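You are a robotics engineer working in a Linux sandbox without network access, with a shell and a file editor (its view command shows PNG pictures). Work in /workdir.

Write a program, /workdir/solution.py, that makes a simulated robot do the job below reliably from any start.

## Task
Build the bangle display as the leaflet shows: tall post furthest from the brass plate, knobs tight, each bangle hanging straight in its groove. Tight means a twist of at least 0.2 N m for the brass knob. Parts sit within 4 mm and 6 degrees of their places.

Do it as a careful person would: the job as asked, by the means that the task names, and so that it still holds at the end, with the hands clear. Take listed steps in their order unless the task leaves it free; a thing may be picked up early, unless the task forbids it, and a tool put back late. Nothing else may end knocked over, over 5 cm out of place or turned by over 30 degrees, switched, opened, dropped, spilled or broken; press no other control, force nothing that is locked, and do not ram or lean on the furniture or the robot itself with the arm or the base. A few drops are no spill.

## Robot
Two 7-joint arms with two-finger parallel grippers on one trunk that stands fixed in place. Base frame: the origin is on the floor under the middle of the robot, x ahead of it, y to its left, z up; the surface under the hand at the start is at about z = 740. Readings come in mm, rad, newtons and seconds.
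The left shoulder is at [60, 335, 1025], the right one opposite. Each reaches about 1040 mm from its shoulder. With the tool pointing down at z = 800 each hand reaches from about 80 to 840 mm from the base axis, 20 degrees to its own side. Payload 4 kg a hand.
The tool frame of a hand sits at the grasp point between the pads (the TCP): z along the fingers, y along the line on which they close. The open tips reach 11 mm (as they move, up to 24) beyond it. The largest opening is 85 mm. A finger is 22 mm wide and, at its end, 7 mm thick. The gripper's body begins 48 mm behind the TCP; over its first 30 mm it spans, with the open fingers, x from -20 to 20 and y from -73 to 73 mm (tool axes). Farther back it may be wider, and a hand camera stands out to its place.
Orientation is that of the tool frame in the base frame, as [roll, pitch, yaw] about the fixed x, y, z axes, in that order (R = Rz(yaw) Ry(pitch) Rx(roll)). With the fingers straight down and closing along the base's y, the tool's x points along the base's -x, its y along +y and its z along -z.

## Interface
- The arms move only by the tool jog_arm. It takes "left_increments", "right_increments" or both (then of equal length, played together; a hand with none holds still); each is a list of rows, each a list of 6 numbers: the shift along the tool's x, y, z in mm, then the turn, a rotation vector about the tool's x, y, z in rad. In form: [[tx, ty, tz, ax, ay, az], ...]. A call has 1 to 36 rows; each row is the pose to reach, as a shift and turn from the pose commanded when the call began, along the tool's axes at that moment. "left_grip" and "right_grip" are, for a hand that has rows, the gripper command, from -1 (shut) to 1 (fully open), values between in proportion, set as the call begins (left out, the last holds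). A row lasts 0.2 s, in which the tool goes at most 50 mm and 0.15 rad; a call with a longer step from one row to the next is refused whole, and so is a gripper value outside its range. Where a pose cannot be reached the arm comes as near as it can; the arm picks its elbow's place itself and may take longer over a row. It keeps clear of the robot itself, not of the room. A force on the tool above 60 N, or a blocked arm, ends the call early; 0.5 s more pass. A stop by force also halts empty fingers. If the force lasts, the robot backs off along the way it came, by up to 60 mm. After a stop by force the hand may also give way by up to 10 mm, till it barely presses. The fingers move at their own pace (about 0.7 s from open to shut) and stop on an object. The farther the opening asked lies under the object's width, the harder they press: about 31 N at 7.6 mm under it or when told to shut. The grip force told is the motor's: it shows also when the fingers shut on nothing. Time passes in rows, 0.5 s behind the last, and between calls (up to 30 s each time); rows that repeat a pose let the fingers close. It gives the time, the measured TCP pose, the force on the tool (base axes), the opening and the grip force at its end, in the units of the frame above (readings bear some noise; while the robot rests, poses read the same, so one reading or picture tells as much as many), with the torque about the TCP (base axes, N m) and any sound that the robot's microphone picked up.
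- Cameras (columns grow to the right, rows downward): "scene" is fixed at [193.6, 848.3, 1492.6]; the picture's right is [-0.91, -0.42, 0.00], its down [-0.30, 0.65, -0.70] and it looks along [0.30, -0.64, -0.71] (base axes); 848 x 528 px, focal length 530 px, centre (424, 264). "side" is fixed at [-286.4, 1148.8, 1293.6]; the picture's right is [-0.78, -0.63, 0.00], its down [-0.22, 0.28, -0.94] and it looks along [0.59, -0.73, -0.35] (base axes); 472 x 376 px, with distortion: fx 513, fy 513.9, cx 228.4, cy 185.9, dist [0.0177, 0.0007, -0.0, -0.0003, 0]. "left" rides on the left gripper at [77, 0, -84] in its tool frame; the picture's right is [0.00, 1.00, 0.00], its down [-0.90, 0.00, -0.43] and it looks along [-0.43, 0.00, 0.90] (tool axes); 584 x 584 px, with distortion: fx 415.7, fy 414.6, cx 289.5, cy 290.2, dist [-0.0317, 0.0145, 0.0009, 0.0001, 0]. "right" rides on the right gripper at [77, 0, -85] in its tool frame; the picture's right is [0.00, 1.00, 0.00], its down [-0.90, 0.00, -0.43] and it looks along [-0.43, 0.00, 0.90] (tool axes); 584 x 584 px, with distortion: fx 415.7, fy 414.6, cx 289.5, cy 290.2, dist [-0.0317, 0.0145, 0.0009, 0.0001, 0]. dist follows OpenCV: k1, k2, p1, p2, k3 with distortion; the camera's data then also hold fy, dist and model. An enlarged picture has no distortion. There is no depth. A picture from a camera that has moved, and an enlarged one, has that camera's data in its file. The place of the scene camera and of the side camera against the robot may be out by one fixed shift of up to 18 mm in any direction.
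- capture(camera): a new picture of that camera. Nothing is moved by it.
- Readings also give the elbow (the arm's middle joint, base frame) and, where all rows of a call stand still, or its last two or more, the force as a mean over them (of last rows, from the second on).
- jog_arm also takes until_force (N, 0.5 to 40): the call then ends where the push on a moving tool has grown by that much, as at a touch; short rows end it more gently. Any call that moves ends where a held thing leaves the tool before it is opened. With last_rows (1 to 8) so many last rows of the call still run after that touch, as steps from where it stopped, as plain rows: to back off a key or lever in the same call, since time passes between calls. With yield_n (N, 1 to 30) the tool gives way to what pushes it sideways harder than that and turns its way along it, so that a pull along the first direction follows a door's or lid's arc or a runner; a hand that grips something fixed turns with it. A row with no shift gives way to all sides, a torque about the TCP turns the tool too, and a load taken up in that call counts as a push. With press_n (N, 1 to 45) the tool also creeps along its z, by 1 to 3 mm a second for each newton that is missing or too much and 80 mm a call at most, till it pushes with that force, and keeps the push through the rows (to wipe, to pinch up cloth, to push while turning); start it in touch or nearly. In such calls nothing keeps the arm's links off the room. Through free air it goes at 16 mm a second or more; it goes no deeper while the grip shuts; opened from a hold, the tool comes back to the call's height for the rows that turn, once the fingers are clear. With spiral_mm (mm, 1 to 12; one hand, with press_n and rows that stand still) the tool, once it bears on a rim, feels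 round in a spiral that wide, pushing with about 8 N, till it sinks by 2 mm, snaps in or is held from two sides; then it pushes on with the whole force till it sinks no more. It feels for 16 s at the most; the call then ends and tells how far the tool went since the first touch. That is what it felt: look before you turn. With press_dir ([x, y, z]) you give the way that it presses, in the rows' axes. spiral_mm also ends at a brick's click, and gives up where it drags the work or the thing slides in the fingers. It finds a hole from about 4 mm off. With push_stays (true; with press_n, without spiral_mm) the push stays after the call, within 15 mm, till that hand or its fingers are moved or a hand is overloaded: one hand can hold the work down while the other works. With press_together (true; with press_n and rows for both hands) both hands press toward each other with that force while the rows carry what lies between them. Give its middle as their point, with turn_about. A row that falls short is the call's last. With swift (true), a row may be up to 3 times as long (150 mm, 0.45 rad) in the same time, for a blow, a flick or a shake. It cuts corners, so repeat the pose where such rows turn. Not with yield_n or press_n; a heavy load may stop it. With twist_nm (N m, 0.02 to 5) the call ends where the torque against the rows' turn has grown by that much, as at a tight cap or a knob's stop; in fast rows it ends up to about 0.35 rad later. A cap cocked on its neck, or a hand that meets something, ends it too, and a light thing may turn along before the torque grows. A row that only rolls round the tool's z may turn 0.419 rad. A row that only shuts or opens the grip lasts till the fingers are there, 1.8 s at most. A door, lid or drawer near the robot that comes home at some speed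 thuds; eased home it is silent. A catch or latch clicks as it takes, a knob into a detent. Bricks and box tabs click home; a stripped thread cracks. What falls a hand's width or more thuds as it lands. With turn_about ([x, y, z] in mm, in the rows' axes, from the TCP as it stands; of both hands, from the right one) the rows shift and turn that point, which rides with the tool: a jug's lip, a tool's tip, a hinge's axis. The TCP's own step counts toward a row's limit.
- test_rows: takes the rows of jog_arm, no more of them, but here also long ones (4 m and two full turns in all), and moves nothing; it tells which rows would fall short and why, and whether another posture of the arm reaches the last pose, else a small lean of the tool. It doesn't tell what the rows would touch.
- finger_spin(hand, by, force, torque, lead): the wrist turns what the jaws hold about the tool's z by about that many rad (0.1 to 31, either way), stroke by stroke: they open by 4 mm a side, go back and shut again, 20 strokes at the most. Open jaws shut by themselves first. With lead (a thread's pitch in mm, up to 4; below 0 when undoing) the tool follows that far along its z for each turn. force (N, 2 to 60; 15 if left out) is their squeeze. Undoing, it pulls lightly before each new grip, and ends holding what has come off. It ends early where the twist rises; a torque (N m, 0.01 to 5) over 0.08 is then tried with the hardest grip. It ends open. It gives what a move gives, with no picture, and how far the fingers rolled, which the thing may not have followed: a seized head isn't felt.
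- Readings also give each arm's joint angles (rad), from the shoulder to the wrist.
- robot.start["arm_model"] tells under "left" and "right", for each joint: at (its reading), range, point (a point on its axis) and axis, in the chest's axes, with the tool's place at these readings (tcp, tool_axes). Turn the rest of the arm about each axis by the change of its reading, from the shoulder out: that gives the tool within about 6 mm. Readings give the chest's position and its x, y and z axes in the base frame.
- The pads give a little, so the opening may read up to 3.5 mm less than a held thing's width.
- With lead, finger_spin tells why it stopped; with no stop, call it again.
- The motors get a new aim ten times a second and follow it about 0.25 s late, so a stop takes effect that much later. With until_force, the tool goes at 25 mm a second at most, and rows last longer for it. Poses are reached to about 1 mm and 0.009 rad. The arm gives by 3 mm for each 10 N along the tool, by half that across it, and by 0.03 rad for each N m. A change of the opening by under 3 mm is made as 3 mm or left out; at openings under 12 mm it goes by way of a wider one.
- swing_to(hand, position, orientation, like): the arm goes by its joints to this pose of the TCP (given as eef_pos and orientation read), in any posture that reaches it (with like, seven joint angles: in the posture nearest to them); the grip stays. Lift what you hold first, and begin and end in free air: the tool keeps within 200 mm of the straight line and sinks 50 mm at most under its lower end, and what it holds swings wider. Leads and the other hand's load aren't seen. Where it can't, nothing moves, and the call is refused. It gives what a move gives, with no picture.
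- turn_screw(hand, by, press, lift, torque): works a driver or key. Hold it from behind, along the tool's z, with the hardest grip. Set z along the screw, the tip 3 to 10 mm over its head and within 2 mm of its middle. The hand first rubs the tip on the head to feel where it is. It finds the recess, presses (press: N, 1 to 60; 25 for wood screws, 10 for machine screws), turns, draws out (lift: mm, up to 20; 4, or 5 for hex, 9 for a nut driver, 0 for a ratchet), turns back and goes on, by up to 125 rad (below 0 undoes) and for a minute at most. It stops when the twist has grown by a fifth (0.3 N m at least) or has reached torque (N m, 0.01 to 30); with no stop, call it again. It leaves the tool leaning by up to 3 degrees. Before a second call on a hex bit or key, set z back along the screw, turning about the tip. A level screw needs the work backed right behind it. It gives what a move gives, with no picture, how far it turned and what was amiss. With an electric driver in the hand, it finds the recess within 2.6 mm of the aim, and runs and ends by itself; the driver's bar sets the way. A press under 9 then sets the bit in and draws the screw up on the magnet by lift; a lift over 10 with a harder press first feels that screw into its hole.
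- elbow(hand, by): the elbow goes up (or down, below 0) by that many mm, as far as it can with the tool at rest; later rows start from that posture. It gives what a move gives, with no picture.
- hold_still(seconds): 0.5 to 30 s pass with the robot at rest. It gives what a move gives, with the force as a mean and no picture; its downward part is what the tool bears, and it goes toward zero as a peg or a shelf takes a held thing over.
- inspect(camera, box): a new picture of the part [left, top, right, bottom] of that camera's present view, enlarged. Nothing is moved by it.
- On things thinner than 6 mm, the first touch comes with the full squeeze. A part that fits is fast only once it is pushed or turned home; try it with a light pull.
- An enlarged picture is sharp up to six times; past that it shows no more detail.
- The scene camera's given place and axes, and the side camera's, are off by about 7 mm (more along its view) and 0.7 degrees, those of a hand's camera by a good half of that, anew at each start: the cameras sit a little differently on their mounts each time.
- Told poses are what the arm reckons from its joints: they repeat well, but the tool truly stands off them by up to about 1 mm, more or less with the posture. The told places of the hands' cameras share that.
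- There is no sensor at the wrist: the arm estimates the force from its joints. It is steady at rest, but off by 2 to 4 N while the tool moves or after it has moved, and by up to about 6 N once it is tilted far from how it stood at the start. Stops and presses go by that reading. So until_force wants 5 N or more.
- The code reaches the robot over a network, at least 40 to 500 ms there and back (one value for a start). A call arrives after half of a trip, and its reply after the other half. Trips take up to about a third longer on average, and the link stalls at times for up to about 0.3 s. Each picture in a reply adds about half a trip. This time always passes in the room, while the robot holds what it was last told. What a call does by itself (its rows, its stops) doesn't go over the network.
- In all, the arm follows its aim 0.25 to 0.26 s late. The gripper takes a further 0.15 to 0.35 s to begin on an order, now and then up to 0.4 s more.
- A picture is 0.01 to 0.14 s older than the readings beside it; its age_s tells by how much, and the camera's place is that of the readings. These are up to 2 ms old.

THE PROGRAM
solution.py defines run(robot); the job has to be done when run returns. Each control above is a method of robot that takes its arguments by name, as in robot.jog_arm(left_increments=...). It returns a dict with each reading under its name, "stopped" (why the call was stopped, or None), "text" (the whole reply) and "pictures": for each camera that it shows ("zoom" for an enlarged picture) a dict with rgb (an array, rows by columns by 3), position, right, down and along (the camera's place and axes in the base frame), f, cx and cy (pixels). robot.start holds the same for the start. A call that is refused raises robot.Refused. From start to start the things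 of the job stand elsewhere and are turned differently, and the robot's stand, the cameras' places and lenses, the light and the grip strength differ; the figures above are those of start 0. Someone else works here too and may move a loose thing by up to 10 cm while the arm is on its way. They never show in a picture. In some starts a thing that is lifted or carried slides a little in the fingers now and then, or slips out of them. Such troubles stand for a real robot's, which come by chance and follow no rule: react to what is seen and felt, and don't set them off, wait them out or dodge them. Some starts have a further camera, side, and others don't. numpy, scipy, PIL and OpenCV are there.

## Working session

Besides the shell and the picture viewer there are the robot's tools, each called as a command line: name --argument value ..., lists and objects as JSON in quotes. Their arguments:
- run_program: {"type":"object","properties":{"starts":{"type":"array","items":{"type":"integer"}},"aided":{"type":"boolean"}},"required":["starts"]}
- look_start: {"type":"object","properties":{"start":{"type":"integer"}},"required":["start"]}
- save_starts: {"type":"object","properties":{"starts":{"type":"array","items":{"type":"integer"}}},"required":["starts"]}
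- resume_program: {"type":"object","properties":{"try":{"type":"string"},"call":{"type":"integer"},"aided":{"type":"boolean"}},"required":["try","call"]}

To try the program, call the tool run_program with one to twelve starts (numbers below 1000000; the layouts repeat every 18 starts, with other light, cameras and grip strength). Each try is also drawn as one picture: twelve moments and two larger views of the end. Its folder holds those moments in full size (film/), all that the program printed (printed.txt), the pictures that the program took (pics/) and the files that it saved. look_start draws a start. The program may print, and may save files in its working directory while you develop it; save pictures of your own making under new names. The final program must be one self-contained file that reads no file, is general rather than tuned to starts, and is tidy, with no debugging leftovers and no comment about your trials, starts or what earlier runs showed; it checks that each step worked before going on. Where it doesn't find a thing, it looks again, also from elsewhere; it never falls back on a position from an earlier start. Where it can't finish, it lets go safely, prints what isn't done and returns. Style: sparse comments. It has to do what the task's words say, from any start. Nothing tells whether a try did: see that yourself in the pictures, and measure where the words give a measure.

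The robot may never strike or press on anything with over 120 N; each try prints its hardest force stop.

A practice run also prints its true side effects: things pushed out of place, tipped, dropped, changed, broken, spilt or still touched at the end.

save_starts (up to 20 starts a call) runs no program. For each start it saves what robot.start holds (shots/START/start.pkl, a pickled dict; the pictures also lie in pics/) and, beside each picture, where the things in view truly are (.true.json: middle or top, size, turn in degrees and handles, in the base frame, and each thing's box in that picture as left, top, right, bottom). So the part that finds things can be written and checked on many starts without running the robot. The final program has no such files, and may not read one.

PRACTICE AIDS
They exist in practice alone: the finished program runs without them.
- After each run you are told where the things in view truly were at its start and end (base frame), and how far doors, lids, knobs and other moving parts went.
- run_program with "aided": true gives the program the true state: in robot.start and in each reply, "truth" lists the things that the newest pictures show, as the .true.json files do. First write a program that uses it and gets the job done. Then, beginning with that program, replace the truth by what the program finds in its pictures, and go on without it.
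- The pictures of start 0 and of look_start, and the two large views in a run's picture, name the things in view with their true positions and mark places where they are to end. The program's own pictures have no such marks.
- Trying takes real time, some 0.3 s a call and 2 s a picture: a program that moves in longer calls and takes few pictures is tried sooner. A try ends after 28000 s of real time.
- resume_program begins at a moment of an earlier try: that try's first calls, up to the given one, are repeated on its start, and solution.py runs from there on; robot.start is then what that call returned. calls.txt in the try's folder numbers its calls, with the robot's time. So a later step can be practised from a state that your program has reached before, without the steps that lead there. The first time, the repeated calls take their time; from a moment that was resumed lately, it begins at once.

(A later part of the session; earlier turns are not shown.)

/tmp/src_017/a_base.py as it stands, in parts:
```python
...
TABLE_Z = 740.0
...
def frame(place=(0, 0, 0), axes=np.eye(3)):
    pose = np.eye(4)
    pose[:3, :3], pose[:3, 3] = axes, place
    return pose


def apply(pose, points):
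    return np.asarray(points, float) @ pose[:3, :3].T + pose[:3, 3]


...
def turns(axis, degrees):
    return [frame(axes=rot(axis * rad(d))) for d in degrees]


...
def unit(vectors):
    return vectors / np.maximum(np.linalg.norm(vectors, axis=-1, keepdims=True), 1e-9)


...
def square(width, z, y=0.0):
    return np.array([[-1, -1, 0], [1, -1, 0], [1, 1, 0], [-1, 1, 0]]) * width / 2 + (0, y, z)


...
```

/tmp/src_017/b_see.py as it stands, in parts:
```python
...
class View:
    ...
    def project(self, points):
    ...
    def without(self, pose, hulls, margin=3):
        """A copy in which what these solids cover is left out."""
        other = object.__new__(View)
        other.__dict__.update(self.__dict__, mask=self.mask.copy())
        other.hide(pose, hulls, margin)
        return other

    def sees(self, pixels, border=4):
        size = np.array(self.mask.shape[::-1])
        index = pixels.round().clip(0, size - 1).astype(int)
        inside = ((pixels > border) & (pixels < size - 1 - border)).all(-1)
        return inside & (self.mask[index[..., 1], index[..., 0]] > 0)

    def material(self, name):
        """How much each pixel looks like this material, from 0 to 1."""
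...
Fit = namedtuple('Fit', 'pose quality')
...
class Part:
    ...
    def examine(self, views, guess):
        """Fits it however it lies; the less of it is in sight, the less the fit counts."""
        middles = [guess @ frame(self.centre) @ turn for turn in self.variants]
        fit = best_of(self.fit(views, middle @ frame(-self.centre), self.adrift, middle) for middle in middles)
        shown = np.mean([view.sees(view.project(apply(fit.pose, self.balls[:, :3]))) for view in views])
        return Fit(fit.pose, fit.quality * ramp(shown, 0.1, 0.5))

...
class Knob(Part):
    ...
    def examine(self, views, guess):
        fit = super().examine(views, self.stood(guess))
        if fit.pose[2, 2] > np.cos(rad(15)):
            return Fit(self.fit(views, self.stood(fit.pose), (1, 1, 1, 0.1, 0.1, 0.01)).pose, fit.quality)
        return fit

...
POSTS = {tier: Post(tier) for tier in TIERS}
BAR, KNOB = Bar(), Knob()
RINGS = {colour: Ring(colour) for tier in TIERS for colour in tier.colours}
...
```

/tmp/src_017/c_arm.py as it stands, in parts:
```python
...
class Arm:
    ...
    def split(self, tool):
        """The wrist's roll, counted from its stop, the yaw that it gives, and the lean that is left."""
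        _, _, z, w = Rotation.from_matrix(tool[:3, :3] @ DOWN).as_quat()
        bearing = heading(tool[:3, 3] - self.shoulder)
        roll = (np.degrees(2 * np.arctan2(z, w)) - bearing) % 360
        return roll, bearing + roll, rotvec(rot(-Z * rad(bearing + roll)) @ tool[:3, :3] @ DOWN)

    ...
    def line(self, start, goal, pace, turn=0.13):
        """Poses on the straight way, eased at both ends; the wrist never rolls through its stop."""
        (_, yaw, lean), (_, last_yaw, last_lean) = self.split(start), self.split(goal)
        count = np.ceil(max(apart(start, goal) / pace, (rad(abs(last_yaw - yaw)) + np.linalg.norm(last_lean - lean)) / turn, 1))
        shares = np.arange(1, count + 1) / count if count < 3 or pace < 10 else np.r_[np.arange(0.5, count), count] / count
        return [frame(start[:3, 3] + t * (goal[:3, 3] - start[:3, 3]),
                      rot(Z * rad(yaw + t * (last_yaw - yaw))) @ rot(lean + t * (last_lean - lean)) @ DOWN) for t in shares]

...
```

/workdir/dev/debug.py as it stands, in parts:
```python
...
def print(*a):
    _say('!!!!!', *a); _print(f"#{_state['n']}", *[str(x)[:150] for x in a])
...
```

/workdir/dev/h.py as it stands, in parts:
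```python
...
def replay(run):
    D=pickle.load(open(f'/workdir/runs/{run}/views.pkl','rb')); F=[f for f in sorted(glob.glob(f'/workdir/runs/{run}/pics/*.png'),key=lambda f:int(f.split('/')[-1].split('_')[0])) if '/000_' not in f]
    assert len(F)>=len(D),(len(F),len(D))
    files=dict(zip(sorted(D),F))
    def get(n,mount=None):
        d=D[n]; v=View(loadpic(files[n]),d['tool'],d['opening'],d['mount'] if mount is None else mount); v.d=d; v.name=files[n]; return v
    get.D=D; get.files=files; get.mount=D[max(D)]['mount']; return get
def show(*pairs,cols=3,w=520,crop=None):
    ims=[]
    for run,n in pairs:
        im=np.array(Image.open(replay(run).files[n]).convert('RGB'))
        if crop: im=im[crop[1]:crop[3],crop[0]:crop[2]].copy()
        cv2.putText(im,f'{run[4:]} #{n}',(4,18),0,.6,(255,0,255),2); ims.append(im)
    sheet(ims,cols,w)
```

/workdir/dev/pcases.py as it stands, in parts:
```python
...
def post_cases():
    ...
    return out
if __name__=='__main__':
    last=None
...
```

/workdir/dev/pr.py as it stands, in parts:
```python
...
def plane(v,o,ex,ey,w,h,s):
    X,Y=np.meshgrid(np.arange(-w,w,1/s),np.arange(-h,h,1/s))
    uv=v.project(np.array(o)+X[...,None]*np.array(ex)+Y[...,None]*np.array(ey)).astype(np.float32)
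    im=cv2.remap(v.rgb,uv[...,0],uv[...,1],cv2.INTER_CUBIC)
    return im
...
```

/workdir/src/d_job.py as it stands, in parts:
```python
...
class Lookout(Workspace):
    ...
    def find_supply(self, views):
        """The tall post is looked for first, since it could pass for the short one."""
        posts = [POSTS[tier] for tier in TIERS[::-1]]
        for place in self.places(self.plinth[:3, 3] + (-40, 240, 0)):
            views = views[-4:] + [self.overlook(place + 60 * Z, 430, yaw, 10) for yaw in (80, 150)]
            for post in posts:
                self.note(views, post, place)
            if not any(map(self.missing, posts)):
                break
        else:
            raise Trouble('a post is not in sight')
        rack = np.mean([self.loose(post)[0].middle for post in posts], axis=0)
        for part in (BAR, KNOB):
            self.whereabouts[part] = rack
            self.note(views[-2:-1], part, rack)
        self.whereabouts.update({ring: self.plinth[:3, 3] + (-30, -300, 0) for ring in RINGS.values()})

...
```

```bash
cd /workdir/dev; cat > t24.py <<'E'
from pcases import *
import sys
from itertools import combinations
def rays(view,pixels):
    matrix=np.array([[view.focal[0],0,view.middle[0]],[0,view.focal[1],view.middle[1]],[0,0,1]])
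    flat_=cv2.undistortPoints(pixels.reshape(-1,1,2).astype(float),matrix,view.lens).reshape(pixels.shape)
    return unit(np.concatenate([flat_,np.ones_like(flat_[...,:1])],-1)@view.pose[:3,:3].T)
def straight_edges(view):
    wood=view.material('wood')
    ends=np.vstack([cv2.createLineSegmentDetector().detect(image.astype(np.uint8))[0] for image in (np.sqrt(255*view.layers[...,0]),255*wood)]).reshape(-1,2,2)
    middles=ends.mean(1); spots=middles.astype(int)
    keep=(np.linalg.norm(ends[:,1]-ends[:,0],axis=1)>25)&view.sees(middles)
    keep[keep]=cv2.blur(wood,(9,9))[spots[keep,1],spots[keep,0]]>0.2
    return rays(view,ends[keep])
def edges_in_space(views):
    """Middles and directions of the lines that two of the pictures could both be showing."""
    found=[]
    for (a,first),(b,second) in combinations([(v.eye,straight_edges(v)) for v in views],2):
        first,second=np.repeat(first,len(second),0),np.tile(second,(len(first),1,1))
        planes=[unit(np.cross(r[:,0],r[:,1]))[:,None] for r in (first,second)]
        ends=[eye+r*((plane@(other-eye))/(r*plane).sum(2))[...,None] for eye,other,r,plane in ((a,b,first,planes[1]),(b,a,second,planes[0]))]
        along=unit(ends[0][:,1]-ends[0][:,0])
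        spans=np.sort([((e-ends[0][:,:1])*along[:,None]).sum(2) for e in ends],axis=2)
        low,high=spans[...,0].max(0),spans[...,1].min(0)
        heights=np.hstack(ends)[...,2]
        keep=(high-low>20)&(heights.min(1)>TABLE_Z-5)&(heights.max(1)<TABLE_Z+250)&(np.ptp(spans,axis=2).max(0)<230)
        found.append(np.stack([ends[0][:,0]+along*(low+high)[:,None]/2,along],1)[keep])
    return np.vstack(found)
def contrast(view,pixels,normals):
    view.contrast(np.zeros((1,1,2)),np.zeros((1,2)))
    p=pixels.astype(np.float32); out=[]
    tensor=np.vstack([cv2.remap(view.materials['slopes'],c[...,0],c[...,1],cv2.INTER_LINEAR) for c in np.array_split(p,1+len(p)//30000)])
    u,v=normals[...,0],normals[...,1]
    across=tensor[...,0]*u*u+tensor[...,1]*u*v+tensor[...,2]*v*v
    return np.maximum(2*across-tensor[...,0]-tensor[...,2],0)/(across+K)
K=15
def scores(views,post,poses):
    L=post.length
    levels=np.r_[np.linspace(22,L-6,10),L+8,L+18,L+28, L+8,L+18,L+28,-8,-18, L+50,L+60]
    widths=np.r_[[20]*10,[14]*3,[20]*5,14,14]
    weights=np.r_[[.1]*10,[.17]*3,[-.1]*3,[-.1]*2,[-.05]*2]
    woody=np.r_[[.06]*10,[.08]*3,[0]*3,[-.03]*2,[-.05]*2]
    axis=poses[:,:3,2]; line=poses[:,None,:3,3]+levels[:,None]*axis[:,None]
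    E,W,NE,NW=0,0,0,0
    for view in views:
        side=unit(np.cross(axis,line[:,5]-view.eye))
        half=abs(side[:,None]@poses[:,:3,:2]).sum(2)/2*widths
        middle=view.project(line); seen=view.sees(middle,1)
        sides=np.array([view.project(line+k*half[...,None]*side[:,None]) for k in (-1,1)])
        t=unit(middle[:,9]-middle[:,0]); n=np.c_[-t[:,1],t[:,0]][:,None]
        e=np.array([contrast(view,s,n) for s in sides]); ok=view.sees(sides,1).all(0)
        E=E+np.sqrt(e.prod(0))*ok; NE=NE+ok
        p=middle.round().clip(0,583).astype(int)
        W=W+view.material('wood')[p[...,1],p[...,0]]*seen; NW=NW+seen
    return (E/(NE+.3))@weights+(W/(NW+.3))@woody
def sticks(views,post,around,count=4):
    lines=edges_in_space(views)
    lines=lines[np.linalg.norm((lines[:,0]-around)[:,:2],axis=1)<280]
    steps=np.array([turn@frame((10,10,-z)) for turn in turns(Z,range(0,360,15)) for z in np.arange(15,post.length,12)])
    best=[]
    for middle,along in lines:
        across=unit(np.cross(Z,along))
        poses=np.vstack([frame(middle,np.c_[np.cross(across,k*along),across,k*along])@steps for k in (-1,1)])
        poses=poses[np.minimum(poses[:,2,3],poses[:,2,3]+(post.length+35)*poses[:,2,2])>TABLE_Z-4]
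        if len(poses):
            s=scores(views,post,poses); best.append(Fit(poses[s.argmax()],s.max()))
    out=[]
    for f in sorted(best,key=lambda f:-f.quality):
        if len(out)<count and all(np.linalg.norm(apply(f.pose,post.centre)-apply(g.pose,post.centre))>22 for g in out): out.append(f)
    return out,len(lines)
PARTS={p.kind:p for p in [*POSTS.values(),BAR,KNOB,*RINGS.values()]}
def known(v):
    for k,_,pose,slot,load in v.d['things']: v=v.without(pose,PARTS[k].hulls,3 if slot else 6)
    return v
if __name__=='__main__':
  last=None
  for run,ns,k,T in post_cases():
    key=(run,k,tuple(T[0]))
    if key==last or T[0][2]<700: continue
    last=key
    g=replay(run); post=PARTS[k+' post']; V=[known(g(n)) for n in ns]; P=V[0].d['plinth']
    rim=square(2,0)*(130,80,0); W=[v.without(P,[np.array([rim[i-1],rim[i]]) for i in range(4)],2) for v in V]
    t=time.time(); F,n=sticks(W,post,T[0]); t=time.time()-t
    mid=lambda p: apply(p,Z*(post.length+46)/2)
    X_=[post.examine(V,f.pose) for f in F]
    print(run[-7:],k,T[2].rjust(2),n,f'{t:.0f}s',' | '.join(f'{f.quality:.2f} {x.quality:.2f} {np.linalg.norm(mid(x.pose)-T[0]):3.0f}' for f,x in zip(F,X_)),flush=True)
E
timeout 560 python3 t24.py
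```

```text
start50 tall 85 81 1s 1.10 0.68  10 | 1.07 0.40 151 | 1.03 0.24  76 | 1.03 0.41 155
start51 short 71 89 1s 1.82 0.90   2 | 1.36 0.44 102 | 1.30 0.55  53 | 1.26 0.88   2
start52 short 90 41 0s 1.76 0.66   1 | 1.35 0.34  10 | 1.20 0.30 136 | 1.09 0.35  75
start53 short 82 21 0s 1.24 0.85   1 | 1.16 0.61  51 | 0.97 0.64  27 | 0.74 0.37 283
start57 tall  0 45 0s 1.26 0.57  10 | 0.60 0.41 179 | 0.59 0.39 224 | 0.56 0.34 188
start72 tall 90 113 1s 1.61 0.56   4 | 1.46 0.54  15 | 1.29 0.26  44 | 1.29 0.40  59
start72 tall 90 130 1s 1.62 0.71   3 | 1.54 0.59   2 | 1.35 0.45  11 | 1.25 0.26  41
start72 tall 90 102 1s 1.46 0.54   2 | 1.15 0.38  37 | 1.01 0.39  37 | 0.95 0.30  54
start72 tall 90 78 1s 1.61 0.55   3 | 1.08 0.27  44 | 1.07 0.41  20 | 1.04 0.24  44
start73 tall  0 61 1s 1.38 0.52   7 | 0.70 0.41 249 | 0.62 0.32 167 | 0.59 0.25 147
start73 tall 90 38 1s 1.55 0.69   2 | 1.20 0.41  77 | 1.19 0.37  44 | 1.18 0.32  72
start73 tall 90 33 0s 1.64 0.66   4 | 1.62 0.61  10 | 1.03 0.37  86 | 0.96 0.27  54
start73 tall 90 35 0s 1.62 0.63   2 | 1.19 0.43  37 | 1.07 0.25  80 | 1.07 0.38  63
start74 short 21 11 0s 1.10 0.37  21 | 0.77 0.36 186 | 0.76 0.38 262 | 0.57 0.46 124
start75 short 90 54 0s 1.86 0.77   3 | 1.16 0.32 161 | 1.15 0.42  58 | 1.10 0.36 178
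start75 short 90 39 0s 1.49 0.60   2 | 1.31 0.41  40 | 1.16 0.32 159 | 1.16 0.31 138
start76 short  0 437 3s 1.49 0.49   2 | 1.30 0.46  28 | 1.22 0.42 127 | 1.15 0.24  11
start76 short  0 48 0s 1.33 0.54   2 | 1.28 0.47  36 | 1.26 0.34  38 | 1.22 0.44 130
start77 tall  0 23 0s 1.45 0.54  17 | 1.17 0.41  32 | 0.93 0.26  15 | 0.29 0.20 185
start77 tall 90 18 0s 1.58 0.62   7 | 0.99 0.39  73 | 0.53 0.34 311 | 0.51 0.26 251
start77 tall 75 26 0s 1.57 0.82   1 | 1.11 0.50  48 | 1.03 0.29  62 | 1.01 0.37  12
start78 short  0 41 0s 1.60 0.80   2 | 1.12 0.28 177 | 1.10 0.27 141 | 1.07 0.32  82
start78 short 90 60 0s 1.47 0.56   5 | 1.17 0.44  82 | 1.10 0.45 134 | 1.06 0.30 124
start79 tall 90 85 1s 1.82 0.86   1 | 1.26 0.38  17 | 1.22 0.45  11 | 0.94 0.40 169
start79 tall 90 64 1s 1.57 0.66   3 | 1.18 0.59  10 | 1.08 0.50  15 | 1.04 0.32  48
start79 tall 90 62 1s 1.70 0.82   2 | 1.20 0.45   9 | 1.19 0.46  19 | 1.09 0.45  47
start80 short 90 52 0s 1.76 0.72   0 | 1.17 0.41  18 | 1.11 0.33 143 | 1.05 0.37 168
start80 short 90 46 0s 1.75 0.64   1 | 1.42 0.49   6 | 1.14 0.31 124 | 1.12 0.38 118
start80 short 90 65 0s 1.45 0.43   3 | 1.33 0.47  11 | 1.29 0.38  45 | 1.19 0.50  49
start80 short 90 41 0s 1.35 0.50   2 | 1.21 0.29  37 | 1.21 0.49  29 | 1.03 0.35  61
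start81 tall  0 49 0s 1.32 0.48  30 | 1.21 0.61   9 | 0.99 0.26  43 | 0.90 0.41   4
start81 tall  0 56 1s 1.20 0.45  14 | 1.13 0.32   7 | 0.63 0.38 161 | 0.52 0.32 250
```

```bash
cd /workdir/dev; cat > t25.py <<'E'
from t24 import *
def study_cases(kinds):
    for f in sorted(glob.glob('/workdir/runs/01[7-9]_*/log.txt')):
        run=f.split('/')[-2]; g=replay(run); T={}; n=0; TT={}
        for l in open(f):
            if l.startswith('#'): n=int(l[1:].split()[0])
            m=re.match(r' +TRUTH (.*?) \((.*?)\) (\S+) (\S+)',l)
            if m: T[m[1]]=(np.array(eval(m[2]),float),m[3],m[4])
            TT[n]=dict(T)
        for n in sorted(g.D):
            s=g.D[n].get('study')
            if s and s[0] in kinds: yield run,g,[m for m in sorted(g.D) if m<=n and 'zoom' in g.files[m]][-3:],s,TT[n].get(s[0])
if __name__=='__main__':
  done=set()
  for run,g,ns,(kind,guess,pose,q),T in study_cases(('short post','tall post')):
    post=PARTS[kind]; mid=lambda p: apply(p,Z*(post.length+46)/2); d=np.linalg.norm(mid(guess)-T[0])
    key=(run,tuple(T[0]),d<30,tuple((mid(guess)/60).round()) if d>30 else 0)
    if key in done or (d>30 and sum(k[0]==run and not k[2] for k in done)>=3): continue
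    done.add(key)
    V=[known(g(n)) for n in ns]; P=V[0].d['plinth']
    rim=square(2,0)*(130,80,0); W=[v.without(P,[np.array([rim[i-1],rim[i]]) for i in range(4)],2) for v in V]
    t=time.time(); F,n=sticks(W,post,mid(guess),2); t=time.time()-t
    X_=[post.examine(V,f.pose) for f in F]
    print(run[-2:],ns[-1],kind[:5],T[2].rjust(2),f'old {q:.2f} {scores(W,post,pose[None])[0]:.2f} {np.linalg.norm(mid(pose)-T[0]):3.0f}  {n} {t:.0f}s  ',' | '.join(f'{f.quality:.2f} {x.quality:.2f} {scores(W,post,x.pose[None])[0]:.2f} {np.linalg.norm(mid(x.pose)-T[0]):3.0f}' for f,x in zip(F,X_)),flush=True)
E
timeout 570 python3 t25.py
```

```text
72 61 tall  90 old 0.74 1.86   4  398 6s   1.89 0.74 1.86   4 | 1.40 0.37 1.33  34
72 88 tall  90 old 0.80 1.72   2  512 8s   1.73 0.80 1.72   2 | 1.35 0.37 1.43  13
72 113 tall  90 old 0.17 0.03 195  1408 21s   1.60 0.85 1.61   3 | 1.31 0.40 1.33   1
72 124 tall  90 old 0.27 0.71 107  204 3s   1.64 0.60 1.60   2 | 1.23 0.32 1.48  10
72 134 tall  90 old 0.19 0.07 182  1221 17s   1.61 0.83 1.61   3 | 1.14 0.34 1.20  25
72 205 tall  90 old 0.38 1.48   6  265 4s   1.60 0.55 1.56   2 | 1.25 0.30 1.30  12
72 288 tall  90 old 0.53 1.62   2  242 4s   1.75 0.73 1.63   2 | 1.32 0.31 1.46   3
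73 56 tall   0 old 0.66 1.27   3  145 2s   1.28 0.69 1.27   3 | 1.00 0.53 0.71 234
73 80 tall  90 old 0.85 1.72   2  160 3s   1.69 0.86 1.72   2 | 1.29 0.44 1.53  19
73 107 tall  90 old 0.62 1.70   1  110 2s   1.65 0.62 1.70   2 | 1.15 0.27 1.12  17
73 131 tall  90 old 0.17 0.14 158  131 2s   1.71 0.67 1.72   1 | 1.38 0.53 1.58  11
74 41 short 21 old 0.29 1.01 248  27 0s   1.23 0.29 1.24 254 | 1.21 0.35 1.16 315
74 51 short 21 old 0.36 0.93  13  131 1s   1.57 0.63 1.55   2 | 1.21 0.31 1.41  17
74 86 short 21 old 0.16 0.29 186  14 0s   0.85 0.25 0.89 283 | 0.78 0.25 0.79 316
74 100 short 21 old 0.37 0.11 122  128 1s   1.80 0.60 1.66   2 | 0.89 0.38 0.92  28
75 40 short 90 old 0.75 1.84   1  626 5s   1.91 0.75 1.84   1 | 1.26 0.32 1.32 161
75 67 short 90 old 0.44 0.90 175  184 2s   1.36 0.31 0.94 165 | 1.18 0.21 0.71 140
75 155 short 90 old 0.23 0.63 237  663 5s   0.77 0.22 0.73 224 | 0.74 0.29 0.63 180
75 166 short 90 old 0.41 1.03 175  171 1s   1.33 0.25 1.12 166 | 1.12 0.22 1.20 103
76 40 short  0 old 0.20 0.39 224  60 1s   0.97 0.29 0.81 162 | 0.90 0.22 0.63 277
76 50 short  0 old 0.70 1.24   2  35 0s   1.24 0.70 1.24   2 | 1.10 0.29 0.74 149
76 75 short  0 old 0.74 1.21   2  58 1s   1.22 0.74 1.21   2 | 1.11 0.29 0.87 147
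77 57 tall   0 old 0.77 1.48   1  51 1s   1.46 0.77 1.48   1 | 1.01 0.52 1.28  16
77 81 tall  90 old 0.59 1.69   1  124 2s   1.71 0.60 1.69   1 | 1.36 0.36 1.45   6
77 108 tall  75 old 0.77 1.66   1  122 2s   1.77 0.77 1.66   1 | 1.18 0.34 1.27   9
78 40 short  0 old 0.64 1.55   1  216 2s   1.51 0.64 1.55   1 | 1.28 0.29 1.20 163
78 65 short 90 old 0.28 1.13 137  200 2s   1.71 0.65 1.70   1 | 1.16 0.34 1.16  20
78 77 short 90 old 0.24 0.33 215  363 3s   0.91 0.22 0.57 334 | 0.88 0.32 0.76 319
78 87 short 90 old 0.30 0.90 192  77 1s   1.10 0.22 0.78 138 | 1.05 0.18 0.60  33
79 60 tall  90 old 0.68 1.88   1  390 6s   1.88 0.68 1.88   1 | 1.52 0.30 1.56   3
79 87 tall  90 old 0.47 1.63   9  312 5s   1.71 0.72 1.73   2 | 1.21 0.38 0.84 114
79 98 tall  90 old 0.22 0.57 178  165 3s   1.40 0.47 1.23  37 | 1.36 0.43 1.37  45
79 137 tall  90 old 0.77 1.81   2  287 4s   1.79 0.78 1.81   2 | 1.34 0.34 1.27   2
80 40 short 90 old 0.73 1.90   2  216 2s   1.88 0.73 1.90   2 | 1.17 0.35 1.11 148
80 62 short 90 old 0.56 1.81   3  212 2s   1.76 0.56 1.81   3 | 1.31 0.33 1.07  24
80 72 short 90 old 0.18 0.38 157  148 1s   1.87 0.79 1.90   1 | 1.30 0.40 1.42  18
80 82 short 90 old 0.23 0.57 267  33 0s   1.09 0.39 0.76 255 | 0.95 0.49 1.04 143
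80 106 short 90 old 0.23 0.35 195  180 2s   1.74 0.67 1.68   1 | 1.40 0.52 1.53  19
80 355 short 90 old 0.69 1.55   2  123 1s   1.49 0.69 1.55   2 | 1.14 0.30 1.26  11
81 60 tall   0 old 0.79 1.49   2  163 2s   1.57 0.78 1.53   2 | 1.14 0.48 0.77 178
81 85 tall   0 old 0.18 0.15 162  667 10s   1.31 0.74 1.31   2 | 0.94 0.46 1.09  26
81 95 tall   0 old 0.21 0.19 178  514 8s   1.46 0.64 1.43   3 | 1.03 0.33 1.05 143
81 105 tall   0 old 0.19 0.29 167  396 6s   1.10 0.56 1.02  24 | 0.76 0.23 0.80  55
81 152 tall   0 old 0.77 1.57   2  94 1s   1.32 0.77 1.56   2 | 1.08 0.48 1.29  18
```

```bash
cd /workdir/dev; grep -E "NOTE knob|DROPPED knob|STUDY knob|cand knob|brass|heard" ../runs/017_start79/log.txt | sed -E 's/ +/ /g; s/\[ /[/g; s/ x \[[^]]*\]//; s/ yaw 0.0 tilt 0.0//g' | cut -c1-150 | tail -22; python3 - <<'E'
from h import *
g=replay('017_start79'); print([n for n in sorted(g.D) if 235<n<290])
show(('017_start79',[n for n in sorted(g.D) if n>240][0]),('017_start79',[n for n in sorted(g.D) if n>240][1]),cols=2,w=584)
E
```

```text
 NOTE knob [430.2 395.6] 0.65 0.33 | (408.6 395.1 770.0) yaw -0.0 tilt 0.0 0.0s
#45 86.4 jog_arm increm=2 grip=0.04 -> [528.1 254.8 1095.4] yaw 81 lean 0 off [0.3 0.1 0.2] F [-0.8 1.6 1.1] o 44.1 elb 1405 q -0.2,0.4,-0.6,1.2,0.2,1
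 NOTE knob [527.8 255.5] 0.74 0.70 | (452.4 396.3 769.5) yaw -0.0 tilt 0.0 0.1s
 NOTE knob [483.9 241.8] 0.72 0.68 | (408.2 395.7 769.4) 0.1s
 NOTE knob [483.9 241.8] 0.80 0.76 | (408.0 395.7 769.3) 0.1s
#121 277.4 jog_arm increm=2 grip=-0.04 -> [484.3 238.5 947.6] yaw 98 lean 45 off [-0.4 0.9 1.1] F [3.2 -0.9 -2.4] o 41.3 elb 1394 q -0.4,0.5,-0.2,1.9,
 NOTE knob [483.8 241.7] 0.75 0.71 | (408.0 395.8 769.4) 0.1s
#173 401.8 jog_arm increm=2 grip=0.41 -> [429.4 471.1 966.4] yaw 181 lean 0 off [-0.2 -0.2 0.2] F [0.3 2.1 -1.4] o 60.5 elb 1428 q -0.2,0.3,0.2,1.8,-0
 NOTE knob [430.4 471.1] 0.85 0.64 | (409.1 395.6 769.5) yaw -0.0 tilt 0.0 0.1s
DROPPED knob [437. 233.4 966.3]
#241 538.0 jog_arm increm=1 grip=-0.11 -> [438.1 233.4 966.9] yaw 248 lean 72 off [1.1 -0. 0.6] F [-0.7 2.3 0.4] o 38.1 elb 1322 q 1.2,0.8,0.3,1.8,0.8
 search brass 0.80@450,398 0.46@454,376 0.28@452,420 0.24@454,266 0.24@594,188 0.2s
 cand knob q 0.83 [452.2 397. 777.6] z [0.1 -0.6 10. ] 0.83 0.82 0.81 0.80 0.77
 STUDY knob q 0.90 [452.6 396.3 778.7] z [0.1 0.2 10. ] 0.90 0.89 0.54 0.51 0.50
#267 595.0 jog_arm increm=6 grip=0.08 -> [453.7 203.8 966.3] yaw 259 lean 0 off [-0.6 -0.1 0. ] F [-1.2 0.8 0.5] o 45.8 elb 1423 q 0.3,0.3,0.0,1.7,-0.
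DROPPED knob [453.6 282.8 966.3]
 search brass 0.27@574,-15 0.24@448,283 0.24@370,31 0.23@410,23 0.22@526,123 0.2s
 search brass 0.26@570,-15 0.24@454,285 0.24@370,29 0.24@410,23 0.22@528,125 0.2s
 search brass 0.80@454,270 0.30@538,128 0.24@482,250 0.20@280,68 0.19@276,196 0.2s
 cand knob q 0.59 [455. 268.1 777.5] z [-7.3 6.6 -1.8] 0.59 0.58 0.57 0.57 0.55
 STUDY knob q 0.78 [454.6 267.7 775.7] z [0.2 -0.3 -10. ] 0.78 0.75 0.57 0.56 0.54
[246, 248, 250, 251, 253, 254, 257, 258, 272, 274, 277, 279, 282, 284, 286, 287, 289]
```

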